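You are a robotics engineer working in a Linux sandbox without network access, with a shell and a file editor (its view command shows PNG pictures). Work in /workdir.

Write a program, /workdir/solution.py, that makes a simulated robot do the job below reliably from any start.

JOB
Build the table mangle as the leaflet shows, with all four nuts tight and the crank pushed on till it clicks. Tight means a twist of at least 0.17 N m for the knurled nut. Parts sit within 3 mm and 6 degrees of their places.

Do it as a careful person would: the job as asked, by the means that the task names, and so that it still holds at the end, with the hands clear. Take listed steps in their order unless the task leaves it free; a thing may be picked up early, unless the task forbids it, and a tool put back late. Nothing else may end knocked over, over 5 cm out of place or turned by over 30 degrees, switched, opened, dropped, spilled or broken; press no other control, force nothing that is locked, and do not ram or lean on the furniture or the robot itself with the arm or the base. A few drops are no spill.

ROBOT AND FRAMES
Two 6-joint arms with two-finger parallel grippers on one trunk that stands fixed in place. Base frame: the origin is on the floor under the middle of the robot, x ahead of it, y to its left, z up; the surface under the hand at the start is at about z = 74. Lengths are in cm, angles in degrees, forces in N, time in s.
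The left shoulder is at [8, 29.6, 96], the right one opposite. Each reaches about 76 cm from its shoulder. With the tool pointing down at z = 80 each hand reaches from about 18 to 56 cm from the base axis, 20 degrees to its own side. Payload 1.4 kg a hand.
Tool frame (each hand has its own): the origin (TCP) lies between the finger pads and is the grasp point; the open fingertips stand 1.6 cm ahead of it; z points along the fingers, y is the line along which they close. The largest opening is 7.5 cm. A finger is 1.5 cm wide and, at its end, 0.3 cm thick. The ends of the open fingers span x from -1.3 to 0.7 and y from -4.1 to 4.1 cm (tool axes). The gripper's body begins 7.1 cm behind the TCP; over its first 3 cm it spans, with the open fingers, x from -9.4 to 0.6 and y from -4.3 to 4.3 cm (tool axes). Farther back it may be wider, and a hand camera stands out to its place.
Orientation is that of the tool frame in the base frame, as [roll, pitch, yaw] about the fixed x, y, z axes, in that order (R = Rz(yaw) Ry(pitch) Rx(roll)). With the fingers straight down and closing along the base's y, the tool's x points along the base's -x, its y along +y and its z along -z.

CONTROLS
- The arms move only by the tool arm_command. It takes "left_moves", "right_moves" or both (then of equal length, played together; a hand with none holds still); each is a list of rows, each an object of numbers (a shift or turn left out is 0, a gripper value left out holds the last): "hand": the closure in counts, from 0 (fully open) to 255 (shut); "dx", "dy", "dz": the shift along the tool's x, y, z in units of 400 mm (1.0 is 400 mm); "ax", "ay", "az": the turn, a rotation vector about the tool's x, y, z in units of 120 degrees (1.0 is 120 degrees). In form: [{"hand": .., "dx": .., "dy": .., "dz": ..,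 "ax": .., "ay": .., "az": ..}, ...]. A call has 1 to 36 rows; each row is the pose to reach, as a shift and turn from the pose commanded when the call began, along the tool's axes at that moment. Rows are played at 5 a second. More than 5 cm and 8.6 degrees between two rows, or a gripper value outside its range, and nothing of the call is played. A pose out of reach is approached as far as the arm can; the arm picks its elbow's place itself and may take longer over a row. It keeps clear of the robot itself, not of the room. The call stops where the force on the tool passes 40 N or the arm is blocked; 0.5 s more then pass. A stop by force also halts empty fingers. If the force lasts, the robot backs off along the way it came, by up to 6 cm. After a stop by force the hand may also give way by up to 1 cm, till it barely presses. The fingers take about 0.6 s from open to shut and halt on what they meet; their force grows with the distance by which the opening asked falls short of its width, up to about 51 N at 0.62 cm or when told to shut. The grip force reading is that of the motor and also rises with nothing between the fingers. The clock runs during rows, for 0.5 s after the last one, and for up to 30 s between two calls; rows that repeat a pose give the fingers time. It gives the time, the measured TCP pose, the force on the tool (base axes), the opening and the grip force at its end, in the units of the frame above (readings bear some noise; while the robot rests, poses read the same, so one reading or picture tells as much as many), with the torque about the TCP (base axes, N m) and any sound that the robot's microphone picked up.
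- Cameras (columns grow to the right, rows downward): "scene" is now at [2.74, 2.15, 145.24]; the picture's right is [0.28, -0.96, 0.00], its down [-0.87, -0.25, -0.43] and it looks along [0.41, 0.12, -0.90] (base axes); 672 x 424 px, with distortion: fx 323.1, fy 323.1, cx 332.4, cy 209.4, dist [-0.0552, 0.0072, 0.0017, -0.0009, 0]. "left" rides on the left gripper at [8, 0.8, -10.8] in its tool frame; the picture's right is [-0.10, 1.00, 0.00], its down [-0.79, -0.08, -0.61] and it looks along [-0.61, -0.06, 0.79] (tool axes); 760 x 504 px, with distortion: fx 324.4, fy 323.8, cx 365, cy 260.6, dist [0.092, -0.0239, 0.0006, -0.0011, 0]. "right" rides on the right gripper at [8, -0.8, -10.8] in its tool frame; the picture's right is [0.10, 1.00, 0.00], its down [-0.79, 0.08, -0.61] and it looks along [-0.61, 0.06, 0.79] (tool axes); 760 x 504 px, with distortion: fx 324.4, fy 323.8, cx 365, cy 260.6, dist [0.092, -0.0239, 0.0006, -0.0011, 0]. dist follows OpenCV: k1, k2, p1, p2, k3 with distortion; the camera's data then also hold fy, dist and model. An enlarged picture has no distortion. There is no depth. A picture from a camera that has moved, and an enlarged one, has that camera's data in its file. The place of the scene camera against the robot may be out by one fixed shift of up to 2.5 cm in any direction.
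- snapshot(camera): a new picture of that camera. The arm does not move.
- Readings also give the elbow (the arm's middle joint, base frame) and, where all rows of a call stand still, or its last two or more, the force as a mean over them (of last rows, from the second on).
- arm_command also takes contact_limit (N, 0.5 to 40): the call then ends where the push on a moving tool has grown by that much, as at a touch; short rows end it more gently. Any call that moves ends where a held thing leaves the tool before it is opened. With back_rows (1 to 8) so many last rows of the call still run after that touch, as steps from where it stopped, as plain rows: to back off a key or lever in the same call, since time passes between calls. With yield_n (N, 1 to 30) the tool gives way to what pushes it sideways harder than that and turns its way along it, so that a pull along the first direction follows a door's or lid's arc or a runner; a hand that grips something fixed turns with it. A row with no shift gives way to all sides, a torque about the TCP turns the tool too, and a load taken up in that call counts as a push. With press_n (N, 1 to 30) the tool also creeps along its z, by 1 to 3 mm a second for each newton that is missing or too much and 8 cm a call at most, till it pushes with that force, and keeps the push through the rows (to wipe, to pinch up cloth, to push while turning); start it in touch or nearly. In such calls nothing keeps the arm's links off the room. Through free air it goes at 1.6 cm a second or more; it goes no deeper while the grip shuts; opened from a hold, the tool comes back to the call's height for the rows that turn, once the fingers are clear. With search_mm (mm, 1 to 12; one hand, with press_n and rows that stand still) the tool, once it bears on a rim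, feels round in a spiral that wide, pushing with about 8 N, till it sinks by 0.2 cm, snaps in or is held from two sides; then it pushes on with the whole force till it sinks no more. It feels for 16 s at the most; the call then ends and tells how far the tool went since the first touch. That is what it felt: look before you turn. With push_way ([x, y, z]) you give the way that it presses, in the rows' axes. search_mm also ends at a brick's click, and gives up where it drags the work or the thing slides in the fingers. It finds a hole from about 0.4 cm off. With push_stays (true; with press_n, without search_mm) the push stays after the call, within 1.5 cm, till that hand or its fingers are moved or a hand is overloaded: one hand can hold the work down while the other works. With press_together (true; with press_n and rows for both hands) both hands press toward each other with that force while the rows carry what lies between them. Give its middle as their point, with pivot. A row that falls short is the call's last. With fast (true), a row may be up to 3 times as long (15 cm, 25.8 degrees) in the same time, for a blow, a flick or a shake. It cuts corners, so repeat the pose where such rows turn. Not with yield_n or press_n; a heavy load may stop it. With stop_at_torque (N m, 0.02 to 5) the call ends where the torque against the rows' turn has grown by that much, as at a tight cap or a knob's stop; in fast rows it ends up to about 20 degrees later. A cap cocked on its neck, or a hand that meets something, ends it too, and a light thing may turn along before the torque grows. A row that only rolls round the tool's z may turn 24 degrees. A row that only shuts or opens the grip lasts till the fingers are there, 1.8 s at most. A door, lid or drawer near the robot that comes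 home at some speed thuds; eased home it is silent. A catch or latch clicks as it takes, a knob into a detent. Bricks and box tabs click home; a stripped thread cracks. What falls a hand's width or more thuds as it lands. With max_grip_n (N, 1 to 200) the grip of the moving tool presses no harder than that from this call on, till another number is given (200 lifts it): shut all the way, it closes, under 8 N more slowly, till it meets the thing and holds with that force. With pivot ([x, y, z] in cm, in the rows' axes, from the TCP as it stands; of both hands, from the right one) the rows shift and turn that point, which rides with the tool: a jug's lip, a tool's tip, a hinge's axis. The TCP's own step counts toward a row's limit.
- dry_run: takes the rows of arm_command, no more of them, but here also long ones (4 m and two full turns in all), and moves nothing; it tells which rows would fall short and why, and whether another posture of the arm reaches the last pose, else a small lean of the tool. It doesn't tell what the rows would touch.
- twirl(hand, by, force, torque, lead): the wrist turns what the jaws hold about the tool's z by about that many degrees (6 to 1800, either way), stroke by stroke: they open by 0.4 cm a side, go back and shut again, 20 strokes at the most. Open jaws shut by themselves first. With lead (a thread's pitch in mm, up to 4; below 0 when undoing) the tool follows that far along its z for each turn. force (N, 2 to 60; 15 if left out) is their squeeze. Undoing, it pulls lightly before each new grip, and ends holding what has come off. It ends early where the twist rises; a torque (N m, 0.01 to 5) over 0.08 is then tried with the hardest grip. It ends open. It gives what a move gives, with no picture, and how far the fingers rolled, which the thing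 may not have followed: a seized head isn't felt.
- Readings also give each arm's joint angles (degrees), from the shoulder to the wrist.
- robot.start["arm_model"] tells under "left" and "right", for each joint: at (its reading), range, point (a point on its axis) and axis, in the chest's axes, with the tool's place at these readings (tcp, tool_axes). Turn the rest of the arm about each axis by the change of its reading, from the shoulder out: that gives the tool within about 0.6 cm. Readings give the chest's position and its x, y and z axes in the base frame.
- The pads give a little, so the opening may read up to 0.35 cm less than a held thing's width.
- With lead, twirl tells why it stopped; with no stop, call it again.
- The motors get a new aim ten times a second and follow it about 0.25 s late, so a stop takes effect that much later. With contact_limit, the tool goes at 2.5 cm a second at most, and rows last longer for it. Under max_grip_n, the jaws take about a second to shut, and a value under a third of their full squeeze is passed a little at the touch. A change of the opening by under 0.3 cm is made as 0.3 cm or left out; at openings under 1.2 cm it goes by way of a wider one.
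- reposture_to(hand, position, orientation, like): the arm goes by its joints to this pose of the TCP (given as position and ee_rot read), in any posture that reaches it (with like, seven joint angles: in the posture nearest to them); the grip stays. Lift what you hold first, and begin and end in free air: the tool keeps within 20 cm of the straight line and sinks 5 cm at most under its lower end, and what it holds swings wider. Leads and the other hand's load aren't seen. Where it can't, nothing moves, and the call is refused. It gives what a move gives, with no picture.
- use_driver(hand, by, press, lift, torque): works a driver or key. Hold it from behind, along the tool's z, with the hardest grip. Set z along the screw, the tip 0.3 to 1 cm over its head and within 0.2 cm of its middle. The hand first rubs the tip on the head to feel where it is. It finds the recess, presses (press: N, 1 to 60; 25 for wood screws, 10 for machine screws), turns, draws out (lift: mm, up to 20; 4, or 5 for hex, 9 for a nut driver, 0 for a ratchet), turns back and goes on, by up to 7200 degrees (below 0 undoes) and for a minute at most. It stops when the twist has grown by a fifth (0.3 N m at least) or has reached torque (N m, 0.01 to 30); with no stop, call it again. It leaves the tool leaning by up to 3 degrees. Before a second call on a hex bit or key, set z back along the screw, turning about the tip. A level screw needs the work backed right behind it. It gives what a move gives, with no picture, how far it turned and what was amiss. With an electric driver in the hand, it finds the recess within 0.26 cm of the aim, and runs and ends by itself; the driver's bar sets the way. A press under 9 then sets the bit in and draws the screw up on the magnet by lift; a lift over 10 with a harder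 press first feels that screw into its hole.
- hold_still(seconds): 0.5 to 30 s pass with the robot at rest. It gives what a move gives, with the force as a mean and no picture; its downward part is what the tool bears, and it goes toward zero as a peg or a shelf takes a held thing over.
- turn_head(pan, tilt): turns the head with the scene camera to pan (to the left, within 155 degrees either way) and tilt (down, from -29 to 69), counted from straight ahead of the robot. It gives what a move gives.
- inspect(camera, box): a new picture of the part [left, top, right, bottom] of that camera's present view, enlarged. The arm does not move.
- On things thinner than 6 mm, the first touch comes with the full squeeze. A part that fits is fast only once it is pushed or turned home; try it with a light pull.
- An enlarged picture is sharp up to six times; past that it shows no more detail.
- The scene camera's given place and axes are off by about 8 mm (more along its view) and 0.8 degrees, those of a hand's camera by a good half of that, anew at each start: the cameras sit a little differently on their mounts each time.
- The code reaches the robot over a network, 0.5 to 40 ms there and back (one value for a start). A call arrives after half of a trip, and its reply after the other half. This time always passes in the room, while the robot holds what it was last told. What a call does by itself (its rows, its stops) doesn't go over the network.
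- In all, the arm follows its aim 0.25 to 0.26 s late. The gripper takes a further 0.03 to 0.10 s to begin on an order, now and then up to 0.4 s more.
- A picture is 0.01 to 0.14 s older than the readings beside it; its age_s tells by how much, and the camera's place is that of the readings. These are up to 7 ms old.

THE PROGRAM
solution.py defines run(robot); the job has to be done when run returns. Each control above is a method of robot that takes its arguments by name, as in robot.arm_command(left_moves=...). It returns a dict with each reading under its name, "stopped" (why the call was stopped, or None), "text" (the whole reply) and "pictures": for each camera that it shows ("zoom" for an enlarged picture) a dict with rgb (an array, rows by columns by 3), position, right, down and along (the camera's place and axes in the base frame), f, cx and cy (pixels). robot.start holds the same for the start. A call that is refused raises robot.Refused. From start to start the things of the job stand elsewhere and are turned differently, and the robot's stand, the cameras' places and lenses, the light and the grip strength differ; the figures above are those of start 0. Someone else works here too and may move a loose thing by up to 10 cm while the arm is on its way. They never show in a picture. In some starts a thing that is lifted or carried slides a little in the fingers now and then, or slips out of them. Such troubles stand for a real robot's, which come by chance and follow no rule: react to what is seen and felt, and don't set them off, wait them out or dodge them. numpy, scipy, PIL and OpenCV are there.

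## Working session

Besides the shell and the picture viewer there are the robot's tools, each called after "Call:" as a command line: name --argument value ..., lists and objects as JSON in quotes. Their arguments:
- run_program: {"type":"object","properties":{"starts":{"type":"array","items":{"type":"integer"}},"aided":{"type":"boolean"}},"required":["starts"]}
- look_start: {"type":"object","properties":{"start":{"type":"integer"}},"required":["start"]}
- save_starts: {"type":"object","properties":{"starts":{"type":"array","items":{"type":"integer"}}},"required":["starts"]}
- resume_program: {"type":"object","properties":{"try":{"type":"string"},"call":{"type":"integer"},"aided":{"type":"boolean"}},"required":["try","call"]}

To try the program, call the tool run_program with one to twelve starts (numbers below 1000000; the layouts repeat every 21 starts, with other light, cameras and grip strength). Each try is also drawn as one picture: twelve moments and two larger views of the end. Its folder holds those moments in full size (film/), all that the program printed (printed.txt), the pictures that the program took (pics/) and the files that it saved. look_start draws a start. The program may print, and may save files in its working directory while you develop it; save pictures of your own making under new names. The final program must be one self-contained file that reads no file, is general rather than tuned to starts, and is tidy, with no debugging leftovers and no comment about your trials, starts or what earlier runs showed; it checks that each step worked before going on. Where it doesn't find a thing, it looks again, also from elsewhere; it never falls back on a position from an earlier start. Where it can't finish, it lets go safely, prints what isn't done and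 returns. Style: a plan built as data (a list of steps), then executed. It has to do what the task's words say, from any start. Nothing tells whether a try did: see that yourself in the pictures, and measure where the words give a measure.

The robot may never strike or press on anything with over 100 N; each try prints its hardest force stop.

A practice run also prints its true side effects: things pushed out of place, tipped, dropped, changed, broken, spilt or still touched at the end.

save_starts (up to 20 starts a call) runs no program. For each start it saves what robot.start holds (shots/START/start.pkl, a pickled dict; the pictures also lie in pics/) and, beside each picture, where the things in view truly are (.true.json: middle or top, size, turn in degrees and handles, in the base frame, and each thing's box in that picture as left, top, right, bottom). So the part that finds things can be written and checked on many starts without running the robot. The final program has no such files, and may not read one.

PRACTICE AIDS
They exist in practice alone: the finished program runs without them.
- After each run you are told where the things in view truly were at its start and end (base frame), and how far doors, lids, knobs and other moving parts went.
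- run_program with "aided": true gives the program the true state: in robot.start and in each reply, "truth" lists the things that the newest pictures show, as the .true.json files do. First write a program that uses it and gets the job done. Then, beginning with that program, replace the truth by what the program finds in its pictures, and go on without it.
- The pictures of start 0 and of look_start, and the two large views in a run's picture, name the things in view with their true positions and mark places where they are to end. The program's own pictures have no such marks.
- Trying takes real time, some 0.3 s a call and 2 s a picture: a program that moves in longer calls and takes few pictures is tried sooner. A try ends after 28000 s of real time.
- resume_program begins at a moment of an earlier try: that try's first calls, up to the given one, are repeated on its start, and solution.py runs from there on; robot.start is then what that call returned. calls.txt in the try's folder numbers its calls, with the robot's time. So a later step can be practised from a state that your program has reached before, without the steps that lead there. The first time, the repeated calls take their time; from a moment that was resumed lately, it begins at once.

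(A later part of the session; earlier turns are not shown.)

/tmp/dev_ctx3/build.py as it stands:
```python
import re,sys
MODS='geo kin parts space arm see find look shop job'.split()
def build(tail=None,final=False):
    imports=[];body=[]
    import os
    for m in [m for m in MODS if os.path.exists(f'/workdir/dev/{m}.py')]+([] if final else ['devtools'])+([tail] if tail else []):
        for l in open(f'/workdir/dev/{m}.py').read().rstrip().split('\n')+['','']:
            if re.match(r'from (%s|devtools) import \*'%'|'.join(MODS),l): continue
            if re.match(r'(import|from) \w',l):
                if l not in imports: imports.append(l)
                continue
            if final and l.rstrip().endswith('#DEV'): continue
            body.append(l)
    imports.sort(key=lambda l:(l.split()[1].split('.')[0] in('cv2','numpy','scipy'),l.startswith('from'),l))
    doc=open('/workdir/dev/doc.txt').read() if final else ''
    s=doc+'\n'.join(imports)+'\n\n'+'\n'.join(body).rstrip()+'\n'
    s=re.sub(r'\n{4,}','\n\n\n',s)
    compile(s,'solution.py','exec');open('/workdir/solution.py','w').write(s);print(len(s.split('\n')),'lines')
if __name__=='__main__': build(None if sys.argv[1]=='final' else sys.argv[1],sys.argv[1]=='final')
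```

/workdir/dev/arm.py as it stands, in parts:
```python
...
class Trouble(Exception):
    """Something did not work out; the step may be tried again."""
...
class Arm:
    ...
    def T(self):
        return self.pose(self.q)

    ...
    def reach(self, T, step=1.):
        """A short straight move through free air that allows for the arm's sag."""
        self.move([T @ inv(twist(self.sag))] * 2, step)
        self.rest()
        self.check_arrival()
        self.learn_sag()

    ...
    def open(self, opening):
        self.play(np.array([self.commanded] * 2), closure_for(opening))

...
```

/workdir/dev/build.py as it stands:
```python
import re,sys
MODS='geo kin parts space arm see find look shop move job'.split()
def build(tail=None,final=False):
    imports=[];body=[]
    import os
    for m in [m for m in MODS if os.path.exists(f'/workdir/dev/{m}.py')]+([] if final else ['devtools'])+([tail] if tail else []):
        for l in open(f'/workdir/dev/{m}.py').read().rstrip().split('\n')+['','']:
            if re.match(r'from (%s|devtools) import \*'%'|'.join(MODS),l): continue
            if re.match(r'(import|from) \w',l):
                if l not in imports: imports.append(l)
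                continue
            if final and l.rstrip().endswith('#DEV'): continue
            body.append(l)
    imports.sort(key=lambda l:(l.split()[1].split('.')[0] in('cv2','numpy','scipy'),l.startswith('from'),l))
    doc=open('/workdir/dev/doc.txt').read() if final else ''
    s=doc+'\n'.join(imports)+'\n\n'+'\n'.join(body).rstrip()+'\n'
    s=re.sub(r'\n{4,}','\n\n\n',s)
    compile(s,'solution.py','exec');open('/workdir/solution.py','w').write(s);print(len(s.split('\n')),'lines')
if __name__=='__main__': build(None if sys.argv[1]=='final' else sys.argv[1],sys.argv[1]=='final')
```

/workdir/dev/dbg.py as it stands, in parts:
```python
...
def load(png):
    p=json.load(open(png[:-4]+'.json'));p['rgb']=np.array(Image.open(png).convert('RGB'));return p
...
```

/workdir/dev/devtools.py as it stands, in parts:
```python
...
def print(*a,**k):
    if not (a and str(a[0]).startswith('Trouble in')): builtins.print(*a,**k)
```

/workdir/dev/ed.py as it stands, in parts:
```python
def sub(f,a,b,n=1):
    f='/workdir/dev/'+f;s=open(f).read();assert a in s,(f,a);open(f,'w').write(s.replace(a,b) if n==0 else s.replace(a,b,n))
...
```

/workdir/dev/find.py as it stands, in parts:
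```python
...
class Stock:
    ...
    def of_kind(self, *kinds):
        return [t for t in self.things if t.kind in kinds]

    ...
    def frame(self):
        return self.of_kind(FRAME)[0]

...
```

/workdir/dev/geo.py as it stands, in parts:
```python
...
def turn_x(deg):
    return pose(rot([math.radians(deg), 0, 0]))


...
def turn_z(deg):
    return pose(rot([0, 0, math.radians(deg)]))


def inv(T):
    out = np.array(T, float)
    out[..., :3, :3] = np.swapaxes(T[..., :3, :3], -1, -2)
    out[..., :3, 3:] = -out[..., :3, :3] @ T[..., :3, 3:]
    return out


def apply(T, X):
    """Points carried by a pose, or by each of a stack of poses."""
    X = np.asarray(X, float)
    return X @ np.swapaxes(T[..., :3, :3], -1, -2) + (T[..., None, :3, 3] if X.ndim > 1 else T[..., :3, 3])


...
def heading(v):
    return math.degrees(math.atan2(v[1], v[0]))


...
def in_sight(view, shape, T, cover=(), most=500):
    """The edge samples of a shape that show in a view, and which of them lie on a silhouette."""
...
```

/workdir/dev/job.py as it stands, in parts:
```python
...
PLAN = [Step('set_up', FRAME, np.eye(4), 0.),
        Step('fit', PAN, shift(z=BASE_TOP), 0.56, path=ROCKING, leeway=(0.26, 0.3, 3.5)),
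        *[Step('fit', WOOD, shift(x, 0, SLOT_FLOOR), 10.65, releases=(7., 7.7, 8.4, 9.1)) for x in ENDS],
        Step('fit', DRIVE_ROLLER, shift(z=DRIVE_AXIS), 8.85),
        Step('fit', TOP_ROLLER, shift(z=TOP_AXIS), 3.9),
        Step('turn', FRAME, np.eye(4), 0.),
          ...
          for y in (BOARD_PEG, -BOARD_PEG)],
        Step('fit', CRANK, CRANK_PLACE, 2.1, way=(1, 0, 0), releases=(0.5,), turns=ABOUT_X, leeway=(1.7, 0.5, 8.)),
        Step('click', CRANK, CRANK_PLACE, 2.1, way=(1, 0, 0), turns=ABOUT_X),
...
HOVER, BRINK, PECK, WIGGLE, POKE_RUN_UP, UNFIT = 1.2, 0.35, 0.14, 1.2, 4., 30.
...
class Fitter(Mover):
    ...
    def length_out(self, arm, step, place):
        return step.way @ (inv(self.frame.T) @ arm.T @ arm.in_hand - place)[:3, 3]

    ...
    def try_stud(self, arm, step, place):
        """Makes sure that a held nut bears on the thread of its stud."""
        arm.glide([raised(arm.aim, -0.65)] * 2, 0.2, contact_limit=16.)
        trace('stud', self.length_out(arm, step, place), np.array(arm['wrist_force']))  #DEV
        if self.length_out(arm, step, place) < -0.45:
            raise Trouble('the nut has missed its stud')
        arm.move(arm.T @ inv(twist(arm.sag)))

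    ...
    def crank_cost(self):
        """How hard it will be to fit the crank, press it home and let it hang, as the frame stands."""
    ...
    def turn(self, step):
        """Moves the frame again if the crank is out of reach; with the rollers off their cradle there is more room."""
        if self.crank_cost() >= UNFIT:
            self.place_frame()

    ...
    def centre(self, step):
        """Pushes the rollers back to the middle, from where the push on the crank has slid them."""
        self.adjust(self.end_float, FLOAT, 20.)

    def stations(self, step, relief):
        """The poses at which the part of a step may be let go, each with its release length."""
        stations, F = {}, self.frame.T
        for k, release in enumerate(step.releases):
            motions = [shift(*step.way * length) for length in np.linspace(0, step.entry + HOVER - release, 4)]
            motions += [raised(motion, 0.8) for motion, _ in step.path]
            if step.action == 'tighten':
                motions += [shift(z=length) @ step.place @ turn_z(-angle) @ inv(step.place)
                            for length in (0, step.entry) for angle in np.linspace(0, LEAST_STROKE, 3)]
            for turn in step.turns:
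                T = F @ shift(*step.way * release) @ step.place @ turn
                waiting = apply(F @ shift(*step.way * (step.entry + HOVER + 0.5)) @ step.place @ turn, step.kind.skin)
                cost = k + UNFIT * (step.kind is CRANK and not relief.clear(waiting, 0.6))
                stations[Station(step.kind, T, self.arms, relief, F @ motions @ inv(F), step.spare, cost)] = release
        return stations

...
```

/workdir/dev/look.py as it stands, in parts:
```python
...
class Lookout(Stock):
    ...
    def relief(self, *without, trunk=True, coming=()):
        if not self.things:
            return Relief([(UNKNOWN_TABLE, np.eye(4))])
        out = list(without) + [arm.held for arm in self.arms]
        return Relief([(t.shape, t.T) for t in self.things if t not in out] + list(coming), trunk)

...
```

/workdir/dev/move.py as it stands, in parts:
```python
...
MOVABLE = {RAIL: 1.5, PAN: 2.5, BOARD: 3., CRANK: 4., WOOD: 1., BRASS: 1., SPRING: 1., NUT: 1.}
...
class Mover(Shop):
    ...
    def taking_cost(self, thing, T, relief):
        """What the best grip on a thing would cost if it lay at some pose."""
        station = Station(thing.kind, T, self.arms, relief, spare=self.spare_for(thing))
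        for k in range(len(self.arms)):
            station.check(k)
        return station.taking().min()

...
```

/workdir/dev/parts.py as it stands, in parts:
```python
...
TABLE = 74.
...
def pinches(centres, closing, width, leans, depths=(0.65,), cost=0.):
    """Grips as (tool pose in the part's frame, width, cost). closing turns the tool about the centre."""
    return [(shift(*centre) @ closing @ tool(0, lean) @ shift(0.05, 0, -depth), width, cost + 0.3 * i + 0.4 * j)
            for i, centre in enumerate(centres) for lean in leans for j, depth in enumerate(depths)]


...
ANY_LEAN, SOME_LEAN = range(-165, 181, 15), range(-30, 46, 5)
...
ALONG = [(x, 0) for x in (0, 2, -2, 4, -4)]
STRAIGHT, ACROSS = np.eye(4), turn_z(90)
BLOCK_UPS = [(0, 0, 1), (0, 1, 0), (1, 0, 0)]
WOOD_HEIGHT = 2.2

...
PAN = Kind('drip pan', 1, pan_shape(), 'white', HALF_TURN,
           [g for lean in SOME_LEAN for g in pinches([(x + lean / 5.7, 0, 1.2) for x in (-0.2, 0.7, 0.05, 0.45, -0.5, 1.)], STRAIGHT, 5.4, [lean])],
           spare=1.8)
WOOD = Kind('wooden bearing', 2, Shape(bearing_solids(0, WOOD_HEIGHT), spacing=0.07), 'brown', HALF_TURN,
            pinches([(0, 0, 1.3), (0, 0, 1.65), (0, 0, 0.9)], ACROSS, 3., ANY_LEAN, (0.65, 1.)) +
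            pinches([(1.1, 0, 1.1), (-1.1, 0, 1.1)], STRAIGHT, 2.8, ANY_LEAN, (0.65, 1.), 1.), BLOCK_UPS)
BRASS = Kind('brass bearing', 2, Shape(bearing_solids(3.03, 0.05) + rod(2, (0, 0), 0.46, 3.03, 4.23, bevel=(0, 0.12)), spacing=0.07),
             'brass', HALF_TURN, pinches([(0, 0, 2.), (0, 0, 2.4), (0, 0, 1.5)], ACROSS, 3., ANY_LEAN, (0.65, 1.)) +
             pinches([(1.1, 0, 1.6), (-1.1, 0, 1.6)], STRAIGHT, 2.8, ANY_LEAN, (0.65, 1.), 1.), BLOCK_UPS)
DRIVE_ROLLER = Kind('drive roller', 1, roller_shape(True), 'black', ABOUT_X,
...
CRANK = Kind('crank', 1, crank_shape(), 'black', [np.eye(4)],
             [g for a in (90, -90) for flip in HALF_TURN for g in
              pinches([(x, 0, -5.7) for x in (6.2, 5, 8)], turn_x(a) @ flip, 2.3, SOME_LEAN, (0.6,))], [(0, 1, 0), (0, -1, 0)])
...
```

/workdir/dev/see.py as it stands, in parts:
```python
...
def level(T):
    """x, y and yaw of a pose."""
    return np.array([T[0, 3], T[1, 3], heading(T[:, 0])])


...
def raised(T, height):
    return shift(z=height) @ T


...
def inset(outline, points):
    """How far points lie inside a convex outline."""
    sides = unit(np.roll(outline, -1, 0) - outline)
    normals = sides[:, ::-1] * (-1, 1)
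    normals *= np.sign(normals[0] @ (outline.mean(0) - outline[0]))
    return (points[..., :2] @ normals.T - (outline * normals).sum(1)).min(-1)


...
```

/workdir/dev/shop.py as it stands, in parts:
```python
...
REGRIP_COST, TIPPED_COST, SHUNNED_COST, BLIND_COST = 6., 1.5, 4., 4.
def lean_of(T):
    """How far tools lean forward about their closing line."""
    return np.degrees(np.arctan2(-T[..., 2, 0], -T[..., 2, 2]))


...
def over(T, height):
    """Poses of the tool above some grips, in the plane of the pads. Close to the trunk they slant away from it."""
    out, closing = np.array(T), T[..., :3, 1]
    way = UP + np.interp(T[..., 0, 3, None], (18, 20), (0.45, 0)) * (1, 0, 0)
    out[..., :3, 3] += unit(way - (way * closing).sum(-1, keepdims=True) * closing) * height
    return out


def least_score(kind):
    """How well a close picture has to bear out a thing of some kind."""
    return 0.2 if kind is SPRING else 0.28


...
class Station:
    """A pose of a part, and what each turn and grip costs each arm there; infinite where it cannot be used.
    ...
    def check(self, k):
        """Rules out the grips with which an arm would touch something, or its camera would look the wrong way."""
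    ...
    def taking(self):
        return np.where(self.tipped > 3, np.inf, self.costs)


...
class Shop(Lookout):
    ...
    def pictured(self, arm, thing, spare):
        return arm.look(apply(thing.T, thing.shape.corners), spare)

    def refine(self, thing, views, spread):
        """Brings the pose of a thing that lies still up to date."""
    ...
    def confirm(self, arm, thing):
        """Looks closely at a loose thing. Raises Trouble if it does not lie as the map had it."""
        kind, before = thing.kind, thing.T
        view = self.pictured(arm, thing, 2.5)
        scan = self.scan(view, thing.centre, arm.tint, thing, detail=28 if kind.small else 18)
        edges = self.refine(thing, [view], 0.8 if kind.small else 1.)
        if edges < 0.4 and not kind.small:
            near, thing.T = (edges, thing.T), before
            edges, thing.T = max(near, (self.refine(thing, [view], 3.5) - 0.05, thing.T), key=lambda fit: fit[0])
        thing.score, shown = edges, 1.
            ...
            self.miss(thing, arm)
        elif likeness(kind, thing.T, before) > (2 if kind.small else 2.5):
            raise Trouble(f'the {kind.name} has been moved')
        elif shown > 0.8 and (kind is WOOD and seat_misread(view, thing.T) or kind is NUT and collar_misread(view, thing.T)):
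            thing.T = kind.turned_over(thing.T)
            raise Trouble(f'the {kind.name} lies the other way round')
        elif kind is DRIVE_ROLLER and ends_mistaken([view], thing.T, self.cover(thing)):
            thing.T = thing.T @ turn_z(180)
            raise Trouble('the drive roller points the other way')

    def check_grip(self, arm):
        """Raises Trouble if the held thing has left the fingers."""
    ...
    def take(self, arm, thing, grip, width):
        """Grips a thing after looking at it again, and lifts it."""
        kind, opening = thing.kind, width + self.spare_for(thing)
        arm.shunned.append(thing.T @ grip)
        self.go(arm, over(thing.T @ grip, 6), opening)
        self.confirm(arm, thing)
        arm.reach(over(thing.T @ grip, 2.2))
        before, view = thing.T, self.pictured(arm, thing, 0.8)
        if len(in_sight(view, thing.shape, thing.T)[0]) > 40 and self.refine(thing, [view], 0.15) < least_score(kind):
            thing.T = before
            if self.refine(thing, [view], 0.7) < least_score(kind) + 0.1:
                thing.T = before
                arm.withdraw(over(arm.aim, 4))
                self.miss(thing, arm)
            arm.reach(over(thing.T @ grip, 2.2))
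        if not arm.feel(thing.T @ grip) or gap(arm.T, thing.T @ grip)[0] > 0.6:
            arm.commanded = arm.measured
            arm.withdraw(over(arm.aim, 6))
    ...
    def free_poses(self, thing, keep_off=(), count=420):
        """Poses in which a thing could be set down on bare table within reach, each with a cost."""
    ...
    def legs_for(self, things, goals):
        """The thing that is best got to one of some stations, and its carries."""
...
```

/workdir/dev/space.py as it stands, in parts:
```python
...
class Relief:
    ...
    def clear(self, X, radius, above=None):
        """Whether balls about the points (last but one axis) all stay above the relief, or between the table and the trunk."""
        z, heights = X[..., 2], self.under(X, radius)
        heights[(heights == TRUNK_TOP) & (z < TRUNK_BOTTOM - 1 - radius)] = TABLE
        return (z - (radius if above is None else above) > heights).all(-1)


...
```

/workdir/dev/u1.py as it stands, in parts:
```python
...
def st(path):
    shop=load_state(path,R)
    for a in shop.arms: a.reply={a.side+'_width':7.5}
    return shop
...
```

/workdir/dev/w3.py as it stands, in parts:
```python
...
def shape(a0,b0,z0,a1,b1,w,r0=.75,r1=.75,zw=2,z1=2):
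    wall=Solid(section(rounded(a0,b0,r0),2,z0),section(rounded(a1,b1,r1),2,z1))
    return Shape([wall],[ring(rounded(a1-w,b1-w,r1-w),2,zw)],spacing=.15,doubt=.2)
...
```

```bash
cd /workdir/dev; export PYTHONPATH=.:$PYTHONPATH; python3 - <<'E'
from ed import *
sub('shop.py','''        """Looks closely at a loose thing. Raises Trouble if it does not lie as the map had it."""''','''        """Looks closely at a loose thing, and returns how well its edges show. Raises Trouble if it does not lie as the map had it."""''')
sub('shop.py','''            raise Trouble('the drive roller points the other way')
''','''            raise Trouble('the drive roller points the other way')
        return edges
''')
sub('shop.py','''        self.confirm(arm, thing)
        arm.reach(over(thing.T @ grip, 2.2))
        before, view = thing.T, self.pictured(arm, thing, 0.8)
        if len(in_sight(view, thing.shape, thing.T)[0]) > 40 and self.refine(thing, [view], 0.15) < least_score(kind):
''','''        least = np.clip(0.7 * self.confirm(arm, thing), 0.17, least_score(kind))
        arm.reach(over(thing.T @ grip, 2.2))
        before, view = thing.T, self.pictured(arm, thing, 0.8)
        if len(in_sight(view, thing.shape, thing.T)[0]) > 40 and self.refine(thing, [view], 0.15) < least:
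''')
sub('job.py',"leeway=(1.7, 0.5, 8.)","leeway=(1.7, 1., 13.)")
sub('job.py',"        if self.length_out(arm, step, place) < -0.45:","        if not -0.45 < self.length_out(arm, step, place) < 0.14:")
sub('job.py','''                cost = k + UNFIT * (step.kind is CRANK and not relief.clear(waiting, 0.6))
''','''                # With the crank held low, the hand leans away from the hub and does not hide it from the scene camera.
                cost = k if step.kind is not CRANK else UNFIT * (not relief.clear(waiting, 0.6)) + 1.4 * BLIND_COST * (turn[2, 2] < 0.4)
''')
sub('parts.py',"STRAIGHT, ACROSS = np.eye(4), turn_z(90)","STRAIGHT, ACROSS, ENDWISE = np.eye(4), turn_z(90), turn_x(90)")
sub('parts.py',"WOOD_HEIGHT = 2.2","WOOD_HEIGHT, LAST_RESORT = 2.2, 20.")
sub('parts.py',"            pinches([(1.1, 0, 1.1), (-1.1, 0, 1.1)], STRAIGHT, 2.8, ANY_LEAN, (0.65, 1.), 1.), BLOCK_UPS)",
"            pinches([(1.1, 0, 1.1), (-1.1, 0, 1.1)], STRAIGHT, 2.8, ANY_LEAN, (0.65, 1.), 1.) +\n            pinches([(0, 0, 1.1)], ENDWISE, 2.05, ANY_LEAN, cost=LAST_RESORT), BLOCK_UPS)")
sub('parts.py',"             pinches([(1.1, 0, 1.6), (-1.1, 0, 1.6)], STRAIGHT, 2.8, ANY_LEAN, (0.65, 1.), 1.), BLOCK_UPS)",
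"             pinches([(1.1, 0, 1.6), (-1.1, 0, 1.6)], STRAIGHT, 2.8, ANY_LEAN, (0.65, 1.), 1.) +\n             pinches([(0, 0, 2.14)], ENDWISE, 4.05, ANY_LEAN, cost=LAST_RESORT), BLOCK_UPS)")
E
python3 build.py e14
cat > /tmp/t45.py <<'E'
from u1 import *
import time
P=builtins.print
shop=st('059_start45/state_7.pkl')
P(len(BRASS.grips),(BRASS.costs>10).sum(),len(WOOD.grips),(WOOD.costs>10).sum())
t=[t for t in shop.of_kind(BRASS) if t.place is None][0]
g=lambda i:[x for x in i if isinstance(x,np.ndarray)][0] if isinstance(i,(tuple,list)) else i
for n in (182,184,186):
    t0=time.time()
    t.T=g(pickle.load(open('/workdir/runs/059_start45/dbg/%03d.pkl'%n,'rb'))['items'][0])
    t.T=raised(t.T,max(0,TABLE-apply(t.T,t.shape.corners)[:,2].min()))
    P(n,t.centre.round(1),t.T[:3,2].round(2),'cost',shop.taking_cost(t,t.T,shop.relief(t)),'inset',inset(shop.outline,t.centre))
    try:
        th,start,legs,c=shop.legs_for([t],list(shop.stations(PLAN[8],shop.relief(t))))
        P([(k,BRASS.widths[gg]) for k,gg,_,_ in legs],c,time.time()-t0)
    except NoGrip as e:
        P(e,[(o.kind.name,o.centre.round(1),shop.taking_cost(t,t.T,shop.relief(t,o))) for o in shop.of_kind(*MOVABLE) if o is not t and np.linalg.norm(o.centre-t.centre)<7])
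E
cat > /tmp/tc.py <<'E'
from u1 import *
import time
P=builtins.print
for run in ('059_start121','059_start133','058_start75','059_start143','059_start85'):
    t0=time.time()
    shop=st(run+'/state_21.pkl');things=shop.of_kind(CRANK)
    try:
        th,start,legs,c=shop.legs_for(things,list(shop.stations(PLAN[22],shop.relief(*things))))
        end=legs[-1][3];P(run,len(legs),round(c,1),round(heading((inv(shop.frame.T)@end.T)[1:3,1])),round(shop.crank_cost(),1),round(time.time()-t0))
    except NoGrip as e: P(run,e)
E
(timeout 100 python3 /tmp/t45.py > /tmp/o1 2>&1 & timeout 100 python3 /tmp/tc.py > /tmp/o2 2>&1; wait); cat /tmp/o1 /tmp/o2 | cut -c1-250
```

```text
3687 lines
264 24 264 24
182 [19.9 -1.7 75.5] [-0.97  0.23 -0.  ] cost 0.8520963883757318 inset 1.2013490204660826
[(np.int64(1), np.float64(2.8)), (np.int64(0), np.float64(2.8)), (np.int64(0), np.float64(3.0))] 26.712711343435668 2.666250467300415
184 [20.6 -5.2 75.4] [-0.03  1.    0.  ] cost inf inset 1.9536947074527085
no grip is to be had on the brass bearing [('knurled nut', array([20.6, -7.9, 74.8]), np.float64(10.700581654338693))]
186 [20.4  2.1 75.4] [-0.12  0.99  0.  ] cost 10.38648180182544 inset 1.743558293299614
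[(np.int64(1), np.float64(4.05)), (np.int64(0), np.float64(3.0)), (np.int64(0), np.float64(3.0))] 45.348953730592214 1.7488532066345215
059_start121 2 16.2 -60 5.5 3
059_start133 2 15.0 -60 5.0 2
058_start75 2 19.8 -90 8.8 2
059_start143 2 18.9 -60 9.6 4
059_start85 no grip is to be had on the crank
```

```bash
cd /workdir; X=' (sided|room|rest|side|rock|stroke|ERR|drag|frame|small|lower|held|align|wiggle) '; W=200 ./L 059_start85 690 735 "$X" | head -22; echo ..; W=260 ./L 059_start85 1318 1330 "$X" | head -8; echo ..; W=170 ./L 059_start85 1578 1760 "$X" | grep -v -E "refine|confirm" | head -24; echo ..;  W=170 ./L 059_start85 1990 2080 "$X" | grep -v poked | head -24
```

```text
c697 refine spring .42 [.97 -.91 .10] .07 #223
c697 confirm spring .30 1.00 spring .38 .41
c697 refine spring .56 [.01 0 .01] .02 #224
c697 TROUBLE a straight move leaves the reach of the arm
c697 legs spring 1 left leans 44.99 44.72 [49.34 -13.19 75.30] [44.26 28.77 90.42]
c700 refine spring .48 [.58 .04 .06] .02 #225
c700 confirm spring .36 1.00 spring .18 2.62
c703 refine spring .23 [0 0 0] 0 #226
c705 TROUBLE the fingers met something on their way round the spring
c705 legs spring 1 left leans 44.97 44.72 [49.95 -13.17 75.35] [44.26 28.77 90.42]
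c708 refine spring .53 [-.51 -.55 .01] .03 #227
c708 confirm spring .41 1.00 spring .32 .82
c711 refine spring .27 [-.01 0 -.02] .01 #228
c713 TROUBLE the fingers met something on their way round the spring
c714 REPLY dry_run {} every row is in reach
c715 legs spring 1 left leans 45.00 44.72 [49.43 -13.71 75.34] [44.26 28.77 90.42]
c718 refine spring .52 [.50 .62 .04] .04 #229
c718 confirm spring .40 1.00 spring .26 2.43
c721 refine spring .27 [0 0 0] 0 #230
c723 TROUBLE the fingers met something on their way round the spring
c723 legs spring 1 left leans 44.97 44.72 [49.95 -13.09 75.37] [44.26 28.77 90.42]
c726 refine spring .54 [-.47 -.66 .02] .03 #231
..
c1319 refine nut .78 [.14 -.10 .09] .10 #411
c1319 collar True .03
c1319 confirm nut .83 1.00 knurled nut .82 .30
c1319 collar True .03
c1322 refine nut .69 [-.03 .06 .03] .04 #412
c1324 REPLY arm_command {} t: 2383.8 | the left forearm leant on something, up to 28 N | stops so far: 1 | stopped in row 3 (left hand): the arm was blocked (forearm on something outside); the commanded pose is now the measured one
c1324 TROUBLE the left arm was stopped: stopped in row 3 (left hand): the arm was blocked (forearm on something outside); the commanded pose is now the measured one
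c1325 REPLY dry_run {} every row is in reach
..
c1578 twists [.13 .10 .23 .09 .07 .16 .23 .29 .29 .33 .38]
c1582 STATE 19 t=2928 real=4022 cpu=533 MB=623
c1582 STEP 20 fit feed board
c1582 TROUBLE the feed board is out of reach
c1596 small
c1596 missing #479
c1596 legs feed board 3 right leans -4.99 -5.00 [49.52 -17.33 74.60] [55.00 -5.00 74.00]
c1602 ends 41 .81
c1607 gripped feed board 4.73 50.70 [-.01 .03 .12 -.09 .28 .13]
c1615 legs feed board 2 left leans -20 -20 [55.00 -5.00 74.60] [33.00 51.00 74.00]
c1624 ends 41 .83
c1630 gripped feed board 4.73 50.50 [.11 0 .09 -.20 .01 -.19]
c1638 legs feed board 1 left leans 0 -.28 [33.00 51.00 74.60] [48.75 14.93 83.01]
c1642 ends 41 .75
c1647 gripped feed board 4.73 50.60 [.02 0 .04 -.31 -.14 0]
c1653 ends 117 .65
c1657 ends 97 .77
c1665 in? [.05 -.13 .75 .27 .03 .26]
c1669 fitted feed board .79 [.05 -.11 -.09 -.67 .26 .40] #508
c1669 verify .79 (0 .11 .82)
c1670 STATE 20 t=3062 real=4148 cpu=552 MB=623
c1670 STEP 21 fit feed board
c1670 nudge feed board right [-12.12 -7.00 0] [3.00 1.50 1.22] [.61 .37 -.70] False
c1676 ends 47 .80
..
c1996 fitted crank .64 [-.23 -.05 .05 0 .21 -.80] #612
c1996 verify .64 (-.21 .11 .83)
c1997 STATE 23 t=3605 real=4719 cpu=663 MB=744
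c1997 STEP 24 centre drive roller
c2002 float .72 [-.41 .03 8.21] #615
c2002 float .80 [-.23 -.03 13.14] #616
c2002 poke left [.81 .49 -.31] [-.11 .65 .76] .41
c2019 TROUBLE no free way for the left arm
c2020 REPLY dry_run {} every row is in reach
c2027 float .68 [-.26 .03 8.22] #620
c2027 float .80 [-.12 -.03 13.15] #621
c2027 poke left [.79 .54 -.28] [-.17 .65 .74] .26
c2045 TROUBLE no free way for the left arm
c2046 REPLY dry_run {} every row is in reach
c2054 float .68 [-.19 .02 8.21] #625
c2054 float .78 [-.10 -.03 13.15] #626
c2054 poke left [.84 .42 -.34] [-.07 .70 .71] .19
c2069 TROUBLE no free way for the left arm
c2070 REPLY dry_run {} every row is in reach
c2076 float .64 [-.15 0 8.20] #630
c2076 float .73 [-.11 -.01 13.15] #631
c2077 STATE 24 t=3730 real=4860 cpu=675 MB=744
c2077 STEP 25 hang crank
```

```bash
cd /workdir; grep -h -o -E "leant[^|]*" runs/05*/log.txt | wc -l; grep -E "leant" runs/05*/log.txt | cut -c1-140; W=200 ./L 059_start85 1305 1345 ' (sided|room|rest|side|rock|stroke|ERR|drag|frame|small|lower|held|align|wiggle|collar|refine) ' | grep -E "legs|STEP|gripped"; cd dev; grep -n "def free" -A24 arm.py; sed -n 1,60p kin.py
```

```text
1
runs/059_start85/log.txt:c1324 REPLY arm_command {} t: 2383.8 | the left forearm leant on something, up to 28 N | stops so far: 1 | stopped 
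c1315 STEP 16 fit nut
c1315 legs nut 1 left leans 44.99 44.60 [56.87 -2.70 74.80] [47.35 27.93 94.96]
c1326 legs nut 1 left leans 45.03 44.60 [56.97 -2.74 74.92] [47.35 27.93 94.96]
c1334 gripped nut 2.19 51.20 [.01 -.02 .04 .24 -.38 .06]
121:    def free(self, q, relief, opening, margin=0., load=None, shy=True):
122-        """Whether the arm, with a load given by points in the tool's frame, is clear at these joint angles."""
123-        T, balls = self.pose(q), chain(self.side, q)[1]
124-        _, finger_points, body_points = hand(opening)
125-        ok = (relief.clear(apply(T, finger_points), 0.1 + margin) & relief.clear(balls, 4.2 + min(margin, 1.)) &
126-              relief.clear(apply(T, body_points), 0.35 + margin + min(margin, 0.25), 0.3 + margin) &
127-              (np.minimum(q - RANGES[:, 0], RANGES[:, 1] - q).min(-1) > 1.5))
128-        if load is not None:
129-            ok &= relief.clear(apply(T, load), max(0.2, margin), margin)
130-        if shy:
131-            mine = np.concatenate([balls, apply(T, HAND_BALLS)], -2)
132-            ok &= np.linalg.norm(mine[..., None, :] - self.other.balls(), axis=-1).min((-1, -2)) > 11 + margin
133-        return ok
134-
135-    def shuns(self, T):
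136-        """How often the arm has failed near each of some poses."""
137-        return sum(np.linalg.norm((T - U)[..., :3, :] * (7, 7, 7, 1), axis=(-1, -2)) < 4 for U in self.shunned)
138-
139-    def balls(self):
140-        T, balls = chain(self.side, self.q)
141-        return np.vstack([balls, apply(T, HAND_BALLS)])
142-
143-    def bulk(self, spare):
144-        """The arm and its hand as things that may be in a camera's way."""
145-        T, balls = chain(self.side, self.q)
from geo import *

# ---------------------------------------------------------------- the arms

SIDES = {'left': 1, 'right': -1}
RANGES = np.array([[-148, 173], [-88, 118], [2, 175], [-88, 88], [2, 178], [-118, 118]], float)
UPPER_ARM, FOREARM, WRIST = 26.4, math.hypot(24.5, 6), 7.4
TOOL_DOWN = pose(np.diag([-1., 1, -1]))
FULL_OPENING = 7.5
# Cross sections of a finger: z, back edge x, inner and outer y counted from the pad.
FINGER = [(1.47, -0.1, 0, 0.2), (1.45, -0.39, 0, 0.25), (0.6, -1.19, 0, 0.39), (-0.4, -2.04, 0, 0.58),
          (-1.4, -2.87, 0, 0.81), (-2.2, -3.66, 0.1, 1.12), (-3.1, -4.5, 0.15, 1.52), (-4.2, -5.91, 0.25, 1.98),
          (-5.1, -8.2, 0.29, 2.34)]
FINGER_FRONT = 0.64


def foot(side):
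    """Where the arm's first axis stands, at the shoulder's height."""
    return np.array([6., 30 * SIDES[side], 96])


def tool(yaw=0., lean=0., roll=0., at=(0, 0, 0)):
    """Tool pose: fingers down, leaned forward about the closing line, rolled sideways, then yawed."""
    return shift(*at) @ turn_z(yaw) @ turn_y(-lean) @ turn_x(roll) @ TOOL_DOWN


def spin(axis, angle):
    R = np.zeros(np.shape(angle) + (3, 3))
    i, j = (axis + 1) % 3, (axis + 2) % 3
    R[..., axis, axis] = 1
    R[..., i, i] = R[..., j, j] = np.cos(angle)
    R[..., j, i] = np.sin(angle)
    R[..., i, j] = -R[..., j, i]
    return R


def chain(side, q):
    """Tool poses for joint angles in degrees (any leading shape), and centres of balls that wrap the arm."""
    s, a = SIDES[side], np.radians(q)
    base = spin(2, -s * a[..., 0])
    upper = base @ spin(1, a[..., 1])
    fore = upper @ spin(1, a[..., 2])
    wrist = fore @ spin(1, a[..., 3])
    R = wrist @ spin(0, -s * a[..., 4]) @ spin(1, a[..., 5]) @ np.array([[1., 0, 0], [0, 0, -s], [0, s, 0]])
    elbow = foot(side) + 2 * base[..., 0] + UPPER_ARM * upper[..., 2]
    fourth = elbow + fore @ np.array([-6, 0, 24.5])
    fifth = fourth + WRIST * wrist[..., 2]
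    T = np.zeros(R.shape[:-2] + (4, 4))
    T[..., :3, :3], T[..., :3, 3], T[..., 3, 3] = R, fifth + R @ np.array([4.4, 0, 16.63]), 1
    balls = [elbow, fourth, fifth, fifth - 3.5 * wrist[..., 0], fifth - 7 * wrist[..., 0]]
    balls += [elbow + fore @ np.array([-6, 0, k]) for k in (6., 12., 18.)] + [elbow - 9 * upper[..., 2]]
    return T, np.stack(balls, -2)


def solve_joints(side, T):
    """Joint angles for tool poses (any leading shape), and the room left to the nearest limit in degrees."""
    s = SIDES[side]
    x, z = T[..., :3, 0], T[..., :3, 2]
    wrist = T[..., :3, 3] - 16.63 * z - 4.4 * x - foot(side)
    azimuth = np.arctan2(wrist[..., 1], wrist[..., 0])
```

```bash
cd /workdir; grep -h TROUBLE runs/05[89]*/log.txt | cut -d' ' -f3- | sed -E 's/row [0-9]+//; s/(left|right)//g' | cut -c1-90 | sort | uniq -c | sort -rn | head -40; python3 - <<'E'
import glob,re,collections
import numpy as np
num=lambda s:[float(x) for x in re.findall(r'-?\d+\.\d+',s)]
V=collections.defaultdict(list)
for f in sorted(glob.glob('runs/05[4-9]_*/log.txt')):
    k=None;g=0
    for l in open(f):
        if ' fitted ' in l: k=' '.join(l.split()[2:3])
        if ' verify ' in l and 'File' not in l and len(num(l))==4 and num(l)[0]>.33: V[k].append(num(l))
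        if ' gripped ' in l: g=(int(l.split()[0][1:]),l.split()[2])
        if 'TROUBLE' in l and ('left the tool' in l or 'slipped' in l): print(f[5:17],g[1],int(l.split()[0][1:])-g[0],end='; ')
print()
for k,v in V.items():
    v=np.array(v);print(k,len(v),'score',np.percentile(v[:,0],[0,5,50]).round(2),'out',np.percentile(v[:,1],[50,90,100]).round(2),'side',np.percentile(v[:,2],[50,90,100]).round(2),'tilt',np.percentile(v[:,3],[50,90,100]).round(1))
E
sed -n 256,330p dev/arm.py
```

```text
     23 the knurled nut does not sit in its place
     22 no knurled nut is to be seen
     18 no grip is to be had on the drip pan
     12 the crank is out of reach
     10 the brass bearing does not sit in its place
     10 no brass bearing is to be seen
      9 the crank is no longer where it was
      8 the  arm was stopped: it would meet the robot itself
      7 the drip pan is no longer where it was
      6 the crank does not go in
      6 a straight move leaves the reach of the arm
      5 the spring lies otherwise than it seemed
      5 the  arm was stopped: stopped in  ( hand): the held thing  the tool; the commanded pose is
      4 the fingers met something on their way round the spring
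      4 no hand gets to where it has to press
      4 no grip is to be had on the crank
      4 no free way for the  arm
      3 the  arm does not get where it is sent
      3 no grip is to be had on the feed board
      2 the knurled nut is out of reach
      2 the knurled nut has missed its pin
      2 the feed board is out of reach
      2 the feed board is no longer where it was
      2 the brass bearing lies otherwise than it seemed
      2 no grip is to be had on the knurled nut
      2 no grip is to be had on the brass bearing
      1 the spring is out of reach
      1 the spring is no longer where it was
      1 the spring does not sit in its place
      1 the knurled nut is no longer where it was
      1 the drip pan does not go in
      1 the crank does not sit in its place
      1 the  arm was stopped: stopped in  ( hand): the force on the tool passed its limit at 45 N 
      1 the  arm was stopped: stopped in  ( hand): the arm was blocked (forearm on something outsi
      1 a part does not stay where it is pushed
054_start105 knurled 1; 054_start65/ top 2; 054_start65/ brass 1; 054_start79/ spring 6; 054_start93/ brass 2; 055_start100 knurled 1; 055_start100 knurled 1; 055_start100 feed 1; 055_start70/ brass 1; 055_start86/ top 2; 058_start74/ knurled 1; 058_start75/ knurled 1; 059_start121 top 1; 059_start143 feed 1; 059_start45/ brass 2; 
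drip 26 score [0.53 0.55 0.6 ] out [0.   0.08 0.35] side [0.1  0.13 0.43] tilt [0.2 0.7 1.3]
wooden 51 score [0.48 0.52 0.63] out [0.11 0.3  0.6 ] side [0.04 0.1  0.13] tilt [1.  1.5 2. ]
drive 25 score [0.7  0.71 0.75] out [0.09 0.15 0.17] side [0.09 0.2  0.21] tilt [0.2 0.3 0.4]
top 47 score [0.5  0.53 0.66] out [0.15 0.34 0.44] side [0.07 0.14 0.27] tilt [0.3 1.  2. ]
brass 54 score [0.34 0.36 0.69] out [0.04 0.3  3.09] side [0.06 0.12 0.22] tilt [0.9 1.9 2.4]
spring 53 score [0.34 0.46 0.59] out [-0.01  0.16  0.29] side [0.11 0.88 1.6 ] tilt [0.4 0.6 0.9]
knurled 115 score [0.34 0.59 0.7 ] out [0.   0.08 0.18] side [0.06 0.14 1.02] tilt [0.8 1.5 2.1]
feed 54 score [0.55 0.57 0.79] out [0.1  1.34 1.66] side [0.08 0.11 0.16] tilt [0.6 3.1 3.8]
crank 36 score [0.36 0.39 0.47] out [0.46 1.16 1.25] side [0.18 0.43 0.55] tilt [1.6 4.9 7. ]
    def travel(self, T, relief, opening=None):
        """Goes to a pose round everything on the table."""
        load = None if self.held is None else apply(self.in_hand, self.held.kind.skin)
        if not self.free(solve_joints(self.side, self.commanded)[0], relief, self.opening, 0., load, shy=False):
            self.back_off(relief)
        goal, room = self.joints(T)
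        start = solve_joints(self.side, self.commanded)[0]
        closing = [] if opening is None else np.arange(opening, self.opening - 0.5)
        if len(closing) and all(self.free(start, relief, width, 0.6, shy=False) for width in closing):
            self.open(opening)
        width = self.opening if opening is None else max(opening, self.opening)
        ends = np.array([start, goal])
        for margin in (2., 1.2, 0.6, 0.3, 0.):
            if room > 0 and self.free(ends, relief, width, margin, load)[int(not margin):].all():
                route = find_route(start, goal, lambda q: self.free(q, relief, width, margin, load),
                                   JOINT_PACE, JOINT_SPREAD, self.rng, 150)
                if route:
                    break
        else:
            raise Trouble(f'no free way for the {self.side} arm')
        step, commands = 3.5 if self.held is None else 2.2, []
        for a, b in zip(route, route[1:]):
            fine = chain(self.side, line_of(a, b, 1.))[0]
            steps = np.array([gap(p, q) for p, q in zip(fine, fine[1:])]) / (step, 7.)
            n = max(1, math.ceil(steps.max() * len(steps)))
            commands += list(chain(self.side, np.linspace(a, b, n + 1)[list(range(1, n + 1)) + [n]])[0])
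        outset = self.commanded
        stopped = self.play(np.array(commands), None if opening is None else closure_for(opening))
        if stopped == CUT_SHORT:
            self.retrace([outset] + commands)
        if stopped:
            raise Trouble(f'the {self.side} arm was stopped: {stopped}')
        self.settle()

    def retrace(self, commands):
        """Goes back to the first of some commanded poses, by way of those that the tool has passed."""
        passed = np.argmin([np.dot(gap(command, self.measured), (1, 0.3)) for command in commands])
        way = [self.commanded] + commands[:max(1, passed)][::-1]
        self.play(np.concatenate([between(a, b, 2.2, 7.) for a, b in zip(way, way[1:])]))

    def way_out(self, T, relief):
        """The nearest pose in free air to which the tool may be drawn straight up or back from a pose, or None."""
        load = None if self.held is None else apply(self.in_hand, self.held.kind.skin)
        ways = unit([(0, 0, 1), (0, 0, 1) - T[:3, 2], -T[:3, 2], (0, 0, 1) + unit(foot(self.side) - T[:3, 3])])
        goals = np.array([shift(*way * length) @ T for length in np.arange(0, 14) for way in ways])
        q, room = self.joints(goals)
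        ok = (room > 0) & self.free(q, relief, self.opening, 0.6, load, shy=False) & (clearance(goals, self.opening) > 1.2)
        return None if not ok.any() else T if ok[0] else goals[np.argmax(ok / (1 + self.shuns(goals)))]

    def back_off(self, relief):
        """Draws the tool out of whatever it is close to; where the robot would not let it, after a step aside."""
        self.commanded, T = self.measured, self.T
        asides = np.array([shift(x, y) @ T for radius in (0.8, 2.) for x, y in circle(radius, n=12)])
        points = apply(asides, hand(self.opening)[1])
        merits = clearance(asides, self.opening) - 50 * (points[..., 2] < relief.under(points, 0.1)).mean(1)
        for start in [T, *asides[np.argsort(-merits)[:10]]]:
            goal = self.way_out(start, relief)
            if goal is T:
                return
            way = [goal] if start is T else [start, goal]
            if goal is not None and self.allows(way):
                return self.move(way, 1.)

    def allows(self, goals):
        """Whether the robot would take the tool through some poses without meeting itself."""
        q, room = self.joints(np.array(goals))
        moves = {self.side + '_moves': self.rows(chain(self.side, q)[0])}
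        return room.min() > 0 and 'would meet' not in self.robot.dry_run(**moves)['text']

    def open(self, opening):
        self.play(np.array([self.commanded] * 2), closure_for(opening))

    def close(self):
        self.play(np.array([self.commanded] * 4), 255, max_grip_n=200)
```

```bash
cd /workdir; W=170 ./L 059_start107 396 470 ' (sided|room|rest|side|rock|stroke|lower|ERR|small|wiggle|ends) ' | head -40; grep -H -E "no hand gets|does not stay" runs/05[89]*/log.txt | cut -c1-100; W=130 ./L 059_start133 1690 1850 ' (sided|side|frame|poked|fitted) ' | grep -E "STEP|float|poke|swing|TROUBLE"
```

```text
c396 TROUBLE no grip is to be had on the drip pan
c409 small
c409 missing drip pan #66
c409 fallen drip pan .45 .14 [34.69 77.46 78.37] #67
c412 small
c412 missing #68
c412 nudge drip pan left [-3.86 -1.04 0] [5.52 .96 1.51] [.42 .60 -.68] False
c416 refine drip pan .37 [.06 .09 -.15] .46 #69
c416 refine drip pan .39 [.10 .14 -.16] .47 #70
c417 confirm drip pan .64 .81
c421 nudged [-4.26 -1.14 -.61] [1.60 2.20 0]
c422 TROUBLE no grip is to be had on the drip pan
c435 small
c435 missing drip pan #71
c435 fallen drip pan .38 .05 [32.19 79.52 76.24] #72
c438 small
c438 missing #73
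c438 legs drip pan 1 left leans 35.02 35.00 [32.25 80.05 75.00] [40.93 35.87 75.40]
c441 refine drip pan .37 [.05 .17 -.01] .92 #74
c441 refine drip pan .37 [.15 .32 -.02] .92 #75
c442 confirm drip pan .58 .68
c445 refine drip pan .21 [0 0 -.02] .10 #76
c445 refine drip pan .22 [.05 .06 -.03] .19 #77
c446 TROUBLE the drip pan is no longer where it was
c459 small
c459 missing drip pan #78
c459 fallen drip pan .28 .32 [30.79 63.74 80.12] #79
c462 small
c462 missing #80
c462 legs drip pan 1 left leans 39.96 40 [32.74 80.92 75.01] [40.93 35.87 75.40]
c465 refine drip pan .29 [-.13 -.55 -.02] .29 #81
c465 refine drip pan .29 [-.19 -.63 -.01] .22 #82
c466 confirm drip pan .54 .46
c469 refine drip pan .25 [0 0 -.05] .26 #83
c469 refine drip pan .25 [0 -.03 -.05] .31 #84
c470 TROUBLE the drip pan is no longer where it was
runs/058_start75/log.txt:c1663 TROUBLE no hand gets to where it has to press
runs/058_start75/log.txt:c1667 TROUBLE no hand gets to where it has to press
runs/058_start75/log.txt:c1757 TROUBLE no hand gets to where it has to press
runs/058_start75/log.txt:c1761 TROUBLE no hand gets to where it has to press
runs/059_start133/log.txt:c1803 TROUBLE a part does not stay where it is pushed
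c1712 swing -8.73
c1712 poke right [-.34 .56 -.75] [.91 -.01 -.41] .87
c1736 swing -154.80
c1736 poke right [-.67 -.36 -.64] [.38 -.92 .11] 2.98
c1764 swing -5.07
c1764 poke left [-.23 .48 -.85] [-.94 .12 .32] .50
c1787 swing -7.49
c1787 poke left [.17 .61 -.78] [-.98 .03 -.19] .90
c1803 TROUBLE a part does not stay where it is pushed
c1809 swing -4.97
c1809 poke right [-.38 .57 -.73] [.90 .02 -.45] .49
c1835 swing 5.23
c1835 poke right [-.85 -.39 -.36] [.47 -.86 -.18] .52
```

```bash
cd /workdir; W=170 ./L 059_start107 471 520 ' (sided|room|rest|side|rock|stroke|lower|ERR|small|wiggle|ends) ' | uniq -c | head -24;  W=130 ./L 058_start75 1650 1790 ' (sided|side|frame|poked|fitted) ' | grep -E "STEP|float|poke|swing|TROUBLE"; W=130 ./L 059_start133 1725 1740 ' (sided|poked) '
```

```text
      1 c483 small
      1 c483 missing drip pan #85
      1 c483 fallen drip pan .36 .04 [32.02 80.31 76.02] #86
      1 c486 small
      1 c486 missing drip pan #87
      1 c489 small
      1 c489 missing drip pan #88
      1 c492 small
      1 c492 missing drip pan #89
      1 c495 small
      1 c495 missing drip pan #90
      1 c498 small
      1 c498 missing drip pan #91
      1 c501 small
      1 c501 missing drip pan #92
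      1 c504 small
      1 c504 missing drip pan #93
      1 c509 small
      1 c509 missing #94
     15 c509 TROUBLE no grip is to be had on the drip pan
      1 c509 FAILED 1 no grip is to be had on the drip pan
      1 c510 STATE fail t=1002 real=1282 cpu=310 MB=543
      1 c515 END real=1289
c1663 swing -5.79
c1663 TROUBLE no hand gets to where it has to press
c1667 swing -6.49
c1667 TROUBLE no hand gets to where it has to press
c1671 swing -6.45
c1671 poke right [-.44 .04 -.90] [.88 .20 -.43] .64
c1695 swing 5.07
c1695 poke right [-.48 -.77 -.43] [.86 -.50 -.07] .50
c1718 swing -7.08
c1718 poke left [-.10 .22 -.97] [-.91 -.42 0] .70
c1730 TROUBLE the left arm was stopped: it would meet the robot itself
c1734 swing 7.95
c1734 poke right [-.54 -.78 -.33] [.83 -.56 -.02] .79
c1757 swing -7.45
c1757 TROUBLE no hand gets to where it has to press
c1761 swing -7.49
c1761 TROUBLE no hand gets to where it has to press
c1765 swing -7.52
c1765 poke right [-.38 .12 -.92] [.91 .26 -.34] .75
c1789 swing 3.98
c1736 side .52 [-.01 .15 -.36 .35 .06 .12]
c1736 frame .63 [.07 -.10 -.14 .02 -.09 .07] merits [230.11 230.17 230.31 230.02 230.22] #517
c1736 fitted crank .59 [2.10 -.01 .04 0 .31 -.09] #519
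c1736 swing -154.80
c1736 poke right [-.67 -.36 -.64] [.38 -.92 .11] 2.98
c1737 REPLY dry_run {} every row is in reach
```

```bash
cd /workdir/dev; export PYTHONPATH=.:$PYTHONPATH; grep -n "class Thing" -A16 parts.py see.py | cut -d- -f3- | head -22; cat > /tmp/tp.py <<'E'
from u1 import *
import time
P=builtins.print
shop=st('059_start107/state_fail.pkl')
t=shop.of_kind(PAN)[0];P(t.centre,level(t.T),t.T[:3,2],t.score,len(shop.left.shunned))
s=Station(PAN,t.T,shop.arms,shop.relief(t));s.check(0);s.check(1)
tk=s.taking().min(1)[0];idx=np.nonzero(np.isfinite(tk))[0]
P('take',[(g,round(float(lean_of(PAN.grips[g]))),round(tk[g],1)) for g in idx])
go=list(shop.stations(PLAN[1],shop.relief(t)))[0];go.check(0);c=go.costs.min(1)[0]
P('goal',sorted({round(float(lean_of(PAN.grips[g]))) for g in np.nonzero(np.isfinite(c))[0]}))
fp=shop.free_poses(t);P(len(fp))
stops=[Station(PAN,T,shop.arms,s.relief,cost=c) for c,T in fp]
P('stops',sum(np.isfinite(x.costs.min(1)[0][idx]).any() for x in stops))
E
timeout 100 python3 /tmp/tp.py 2>&1 | cut -c1-400
```

```text
parts.py:186:class Thing:
    """A thing in the room. A fitted part has a place in the frame's coordinates and moves with it."""

    def __init__(self, kind, T, score=0.):
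        self.kind, self.shape, self.T, self.score, self.place = kind, kind.shape, T, score, None

    @property
    def centre(self):
        return apply(self.T, self.shape.centre)
[ 48.49 -31.53  75.14] [ 48.49 -31.53 135.55] [ 0. -0.  1.] 0.34706009060173526 9
take []
goal [-15, -10, -5, 0, 5, 10, 15, 20, 25, 30, 35, 40, 45]
165
stops 0
```

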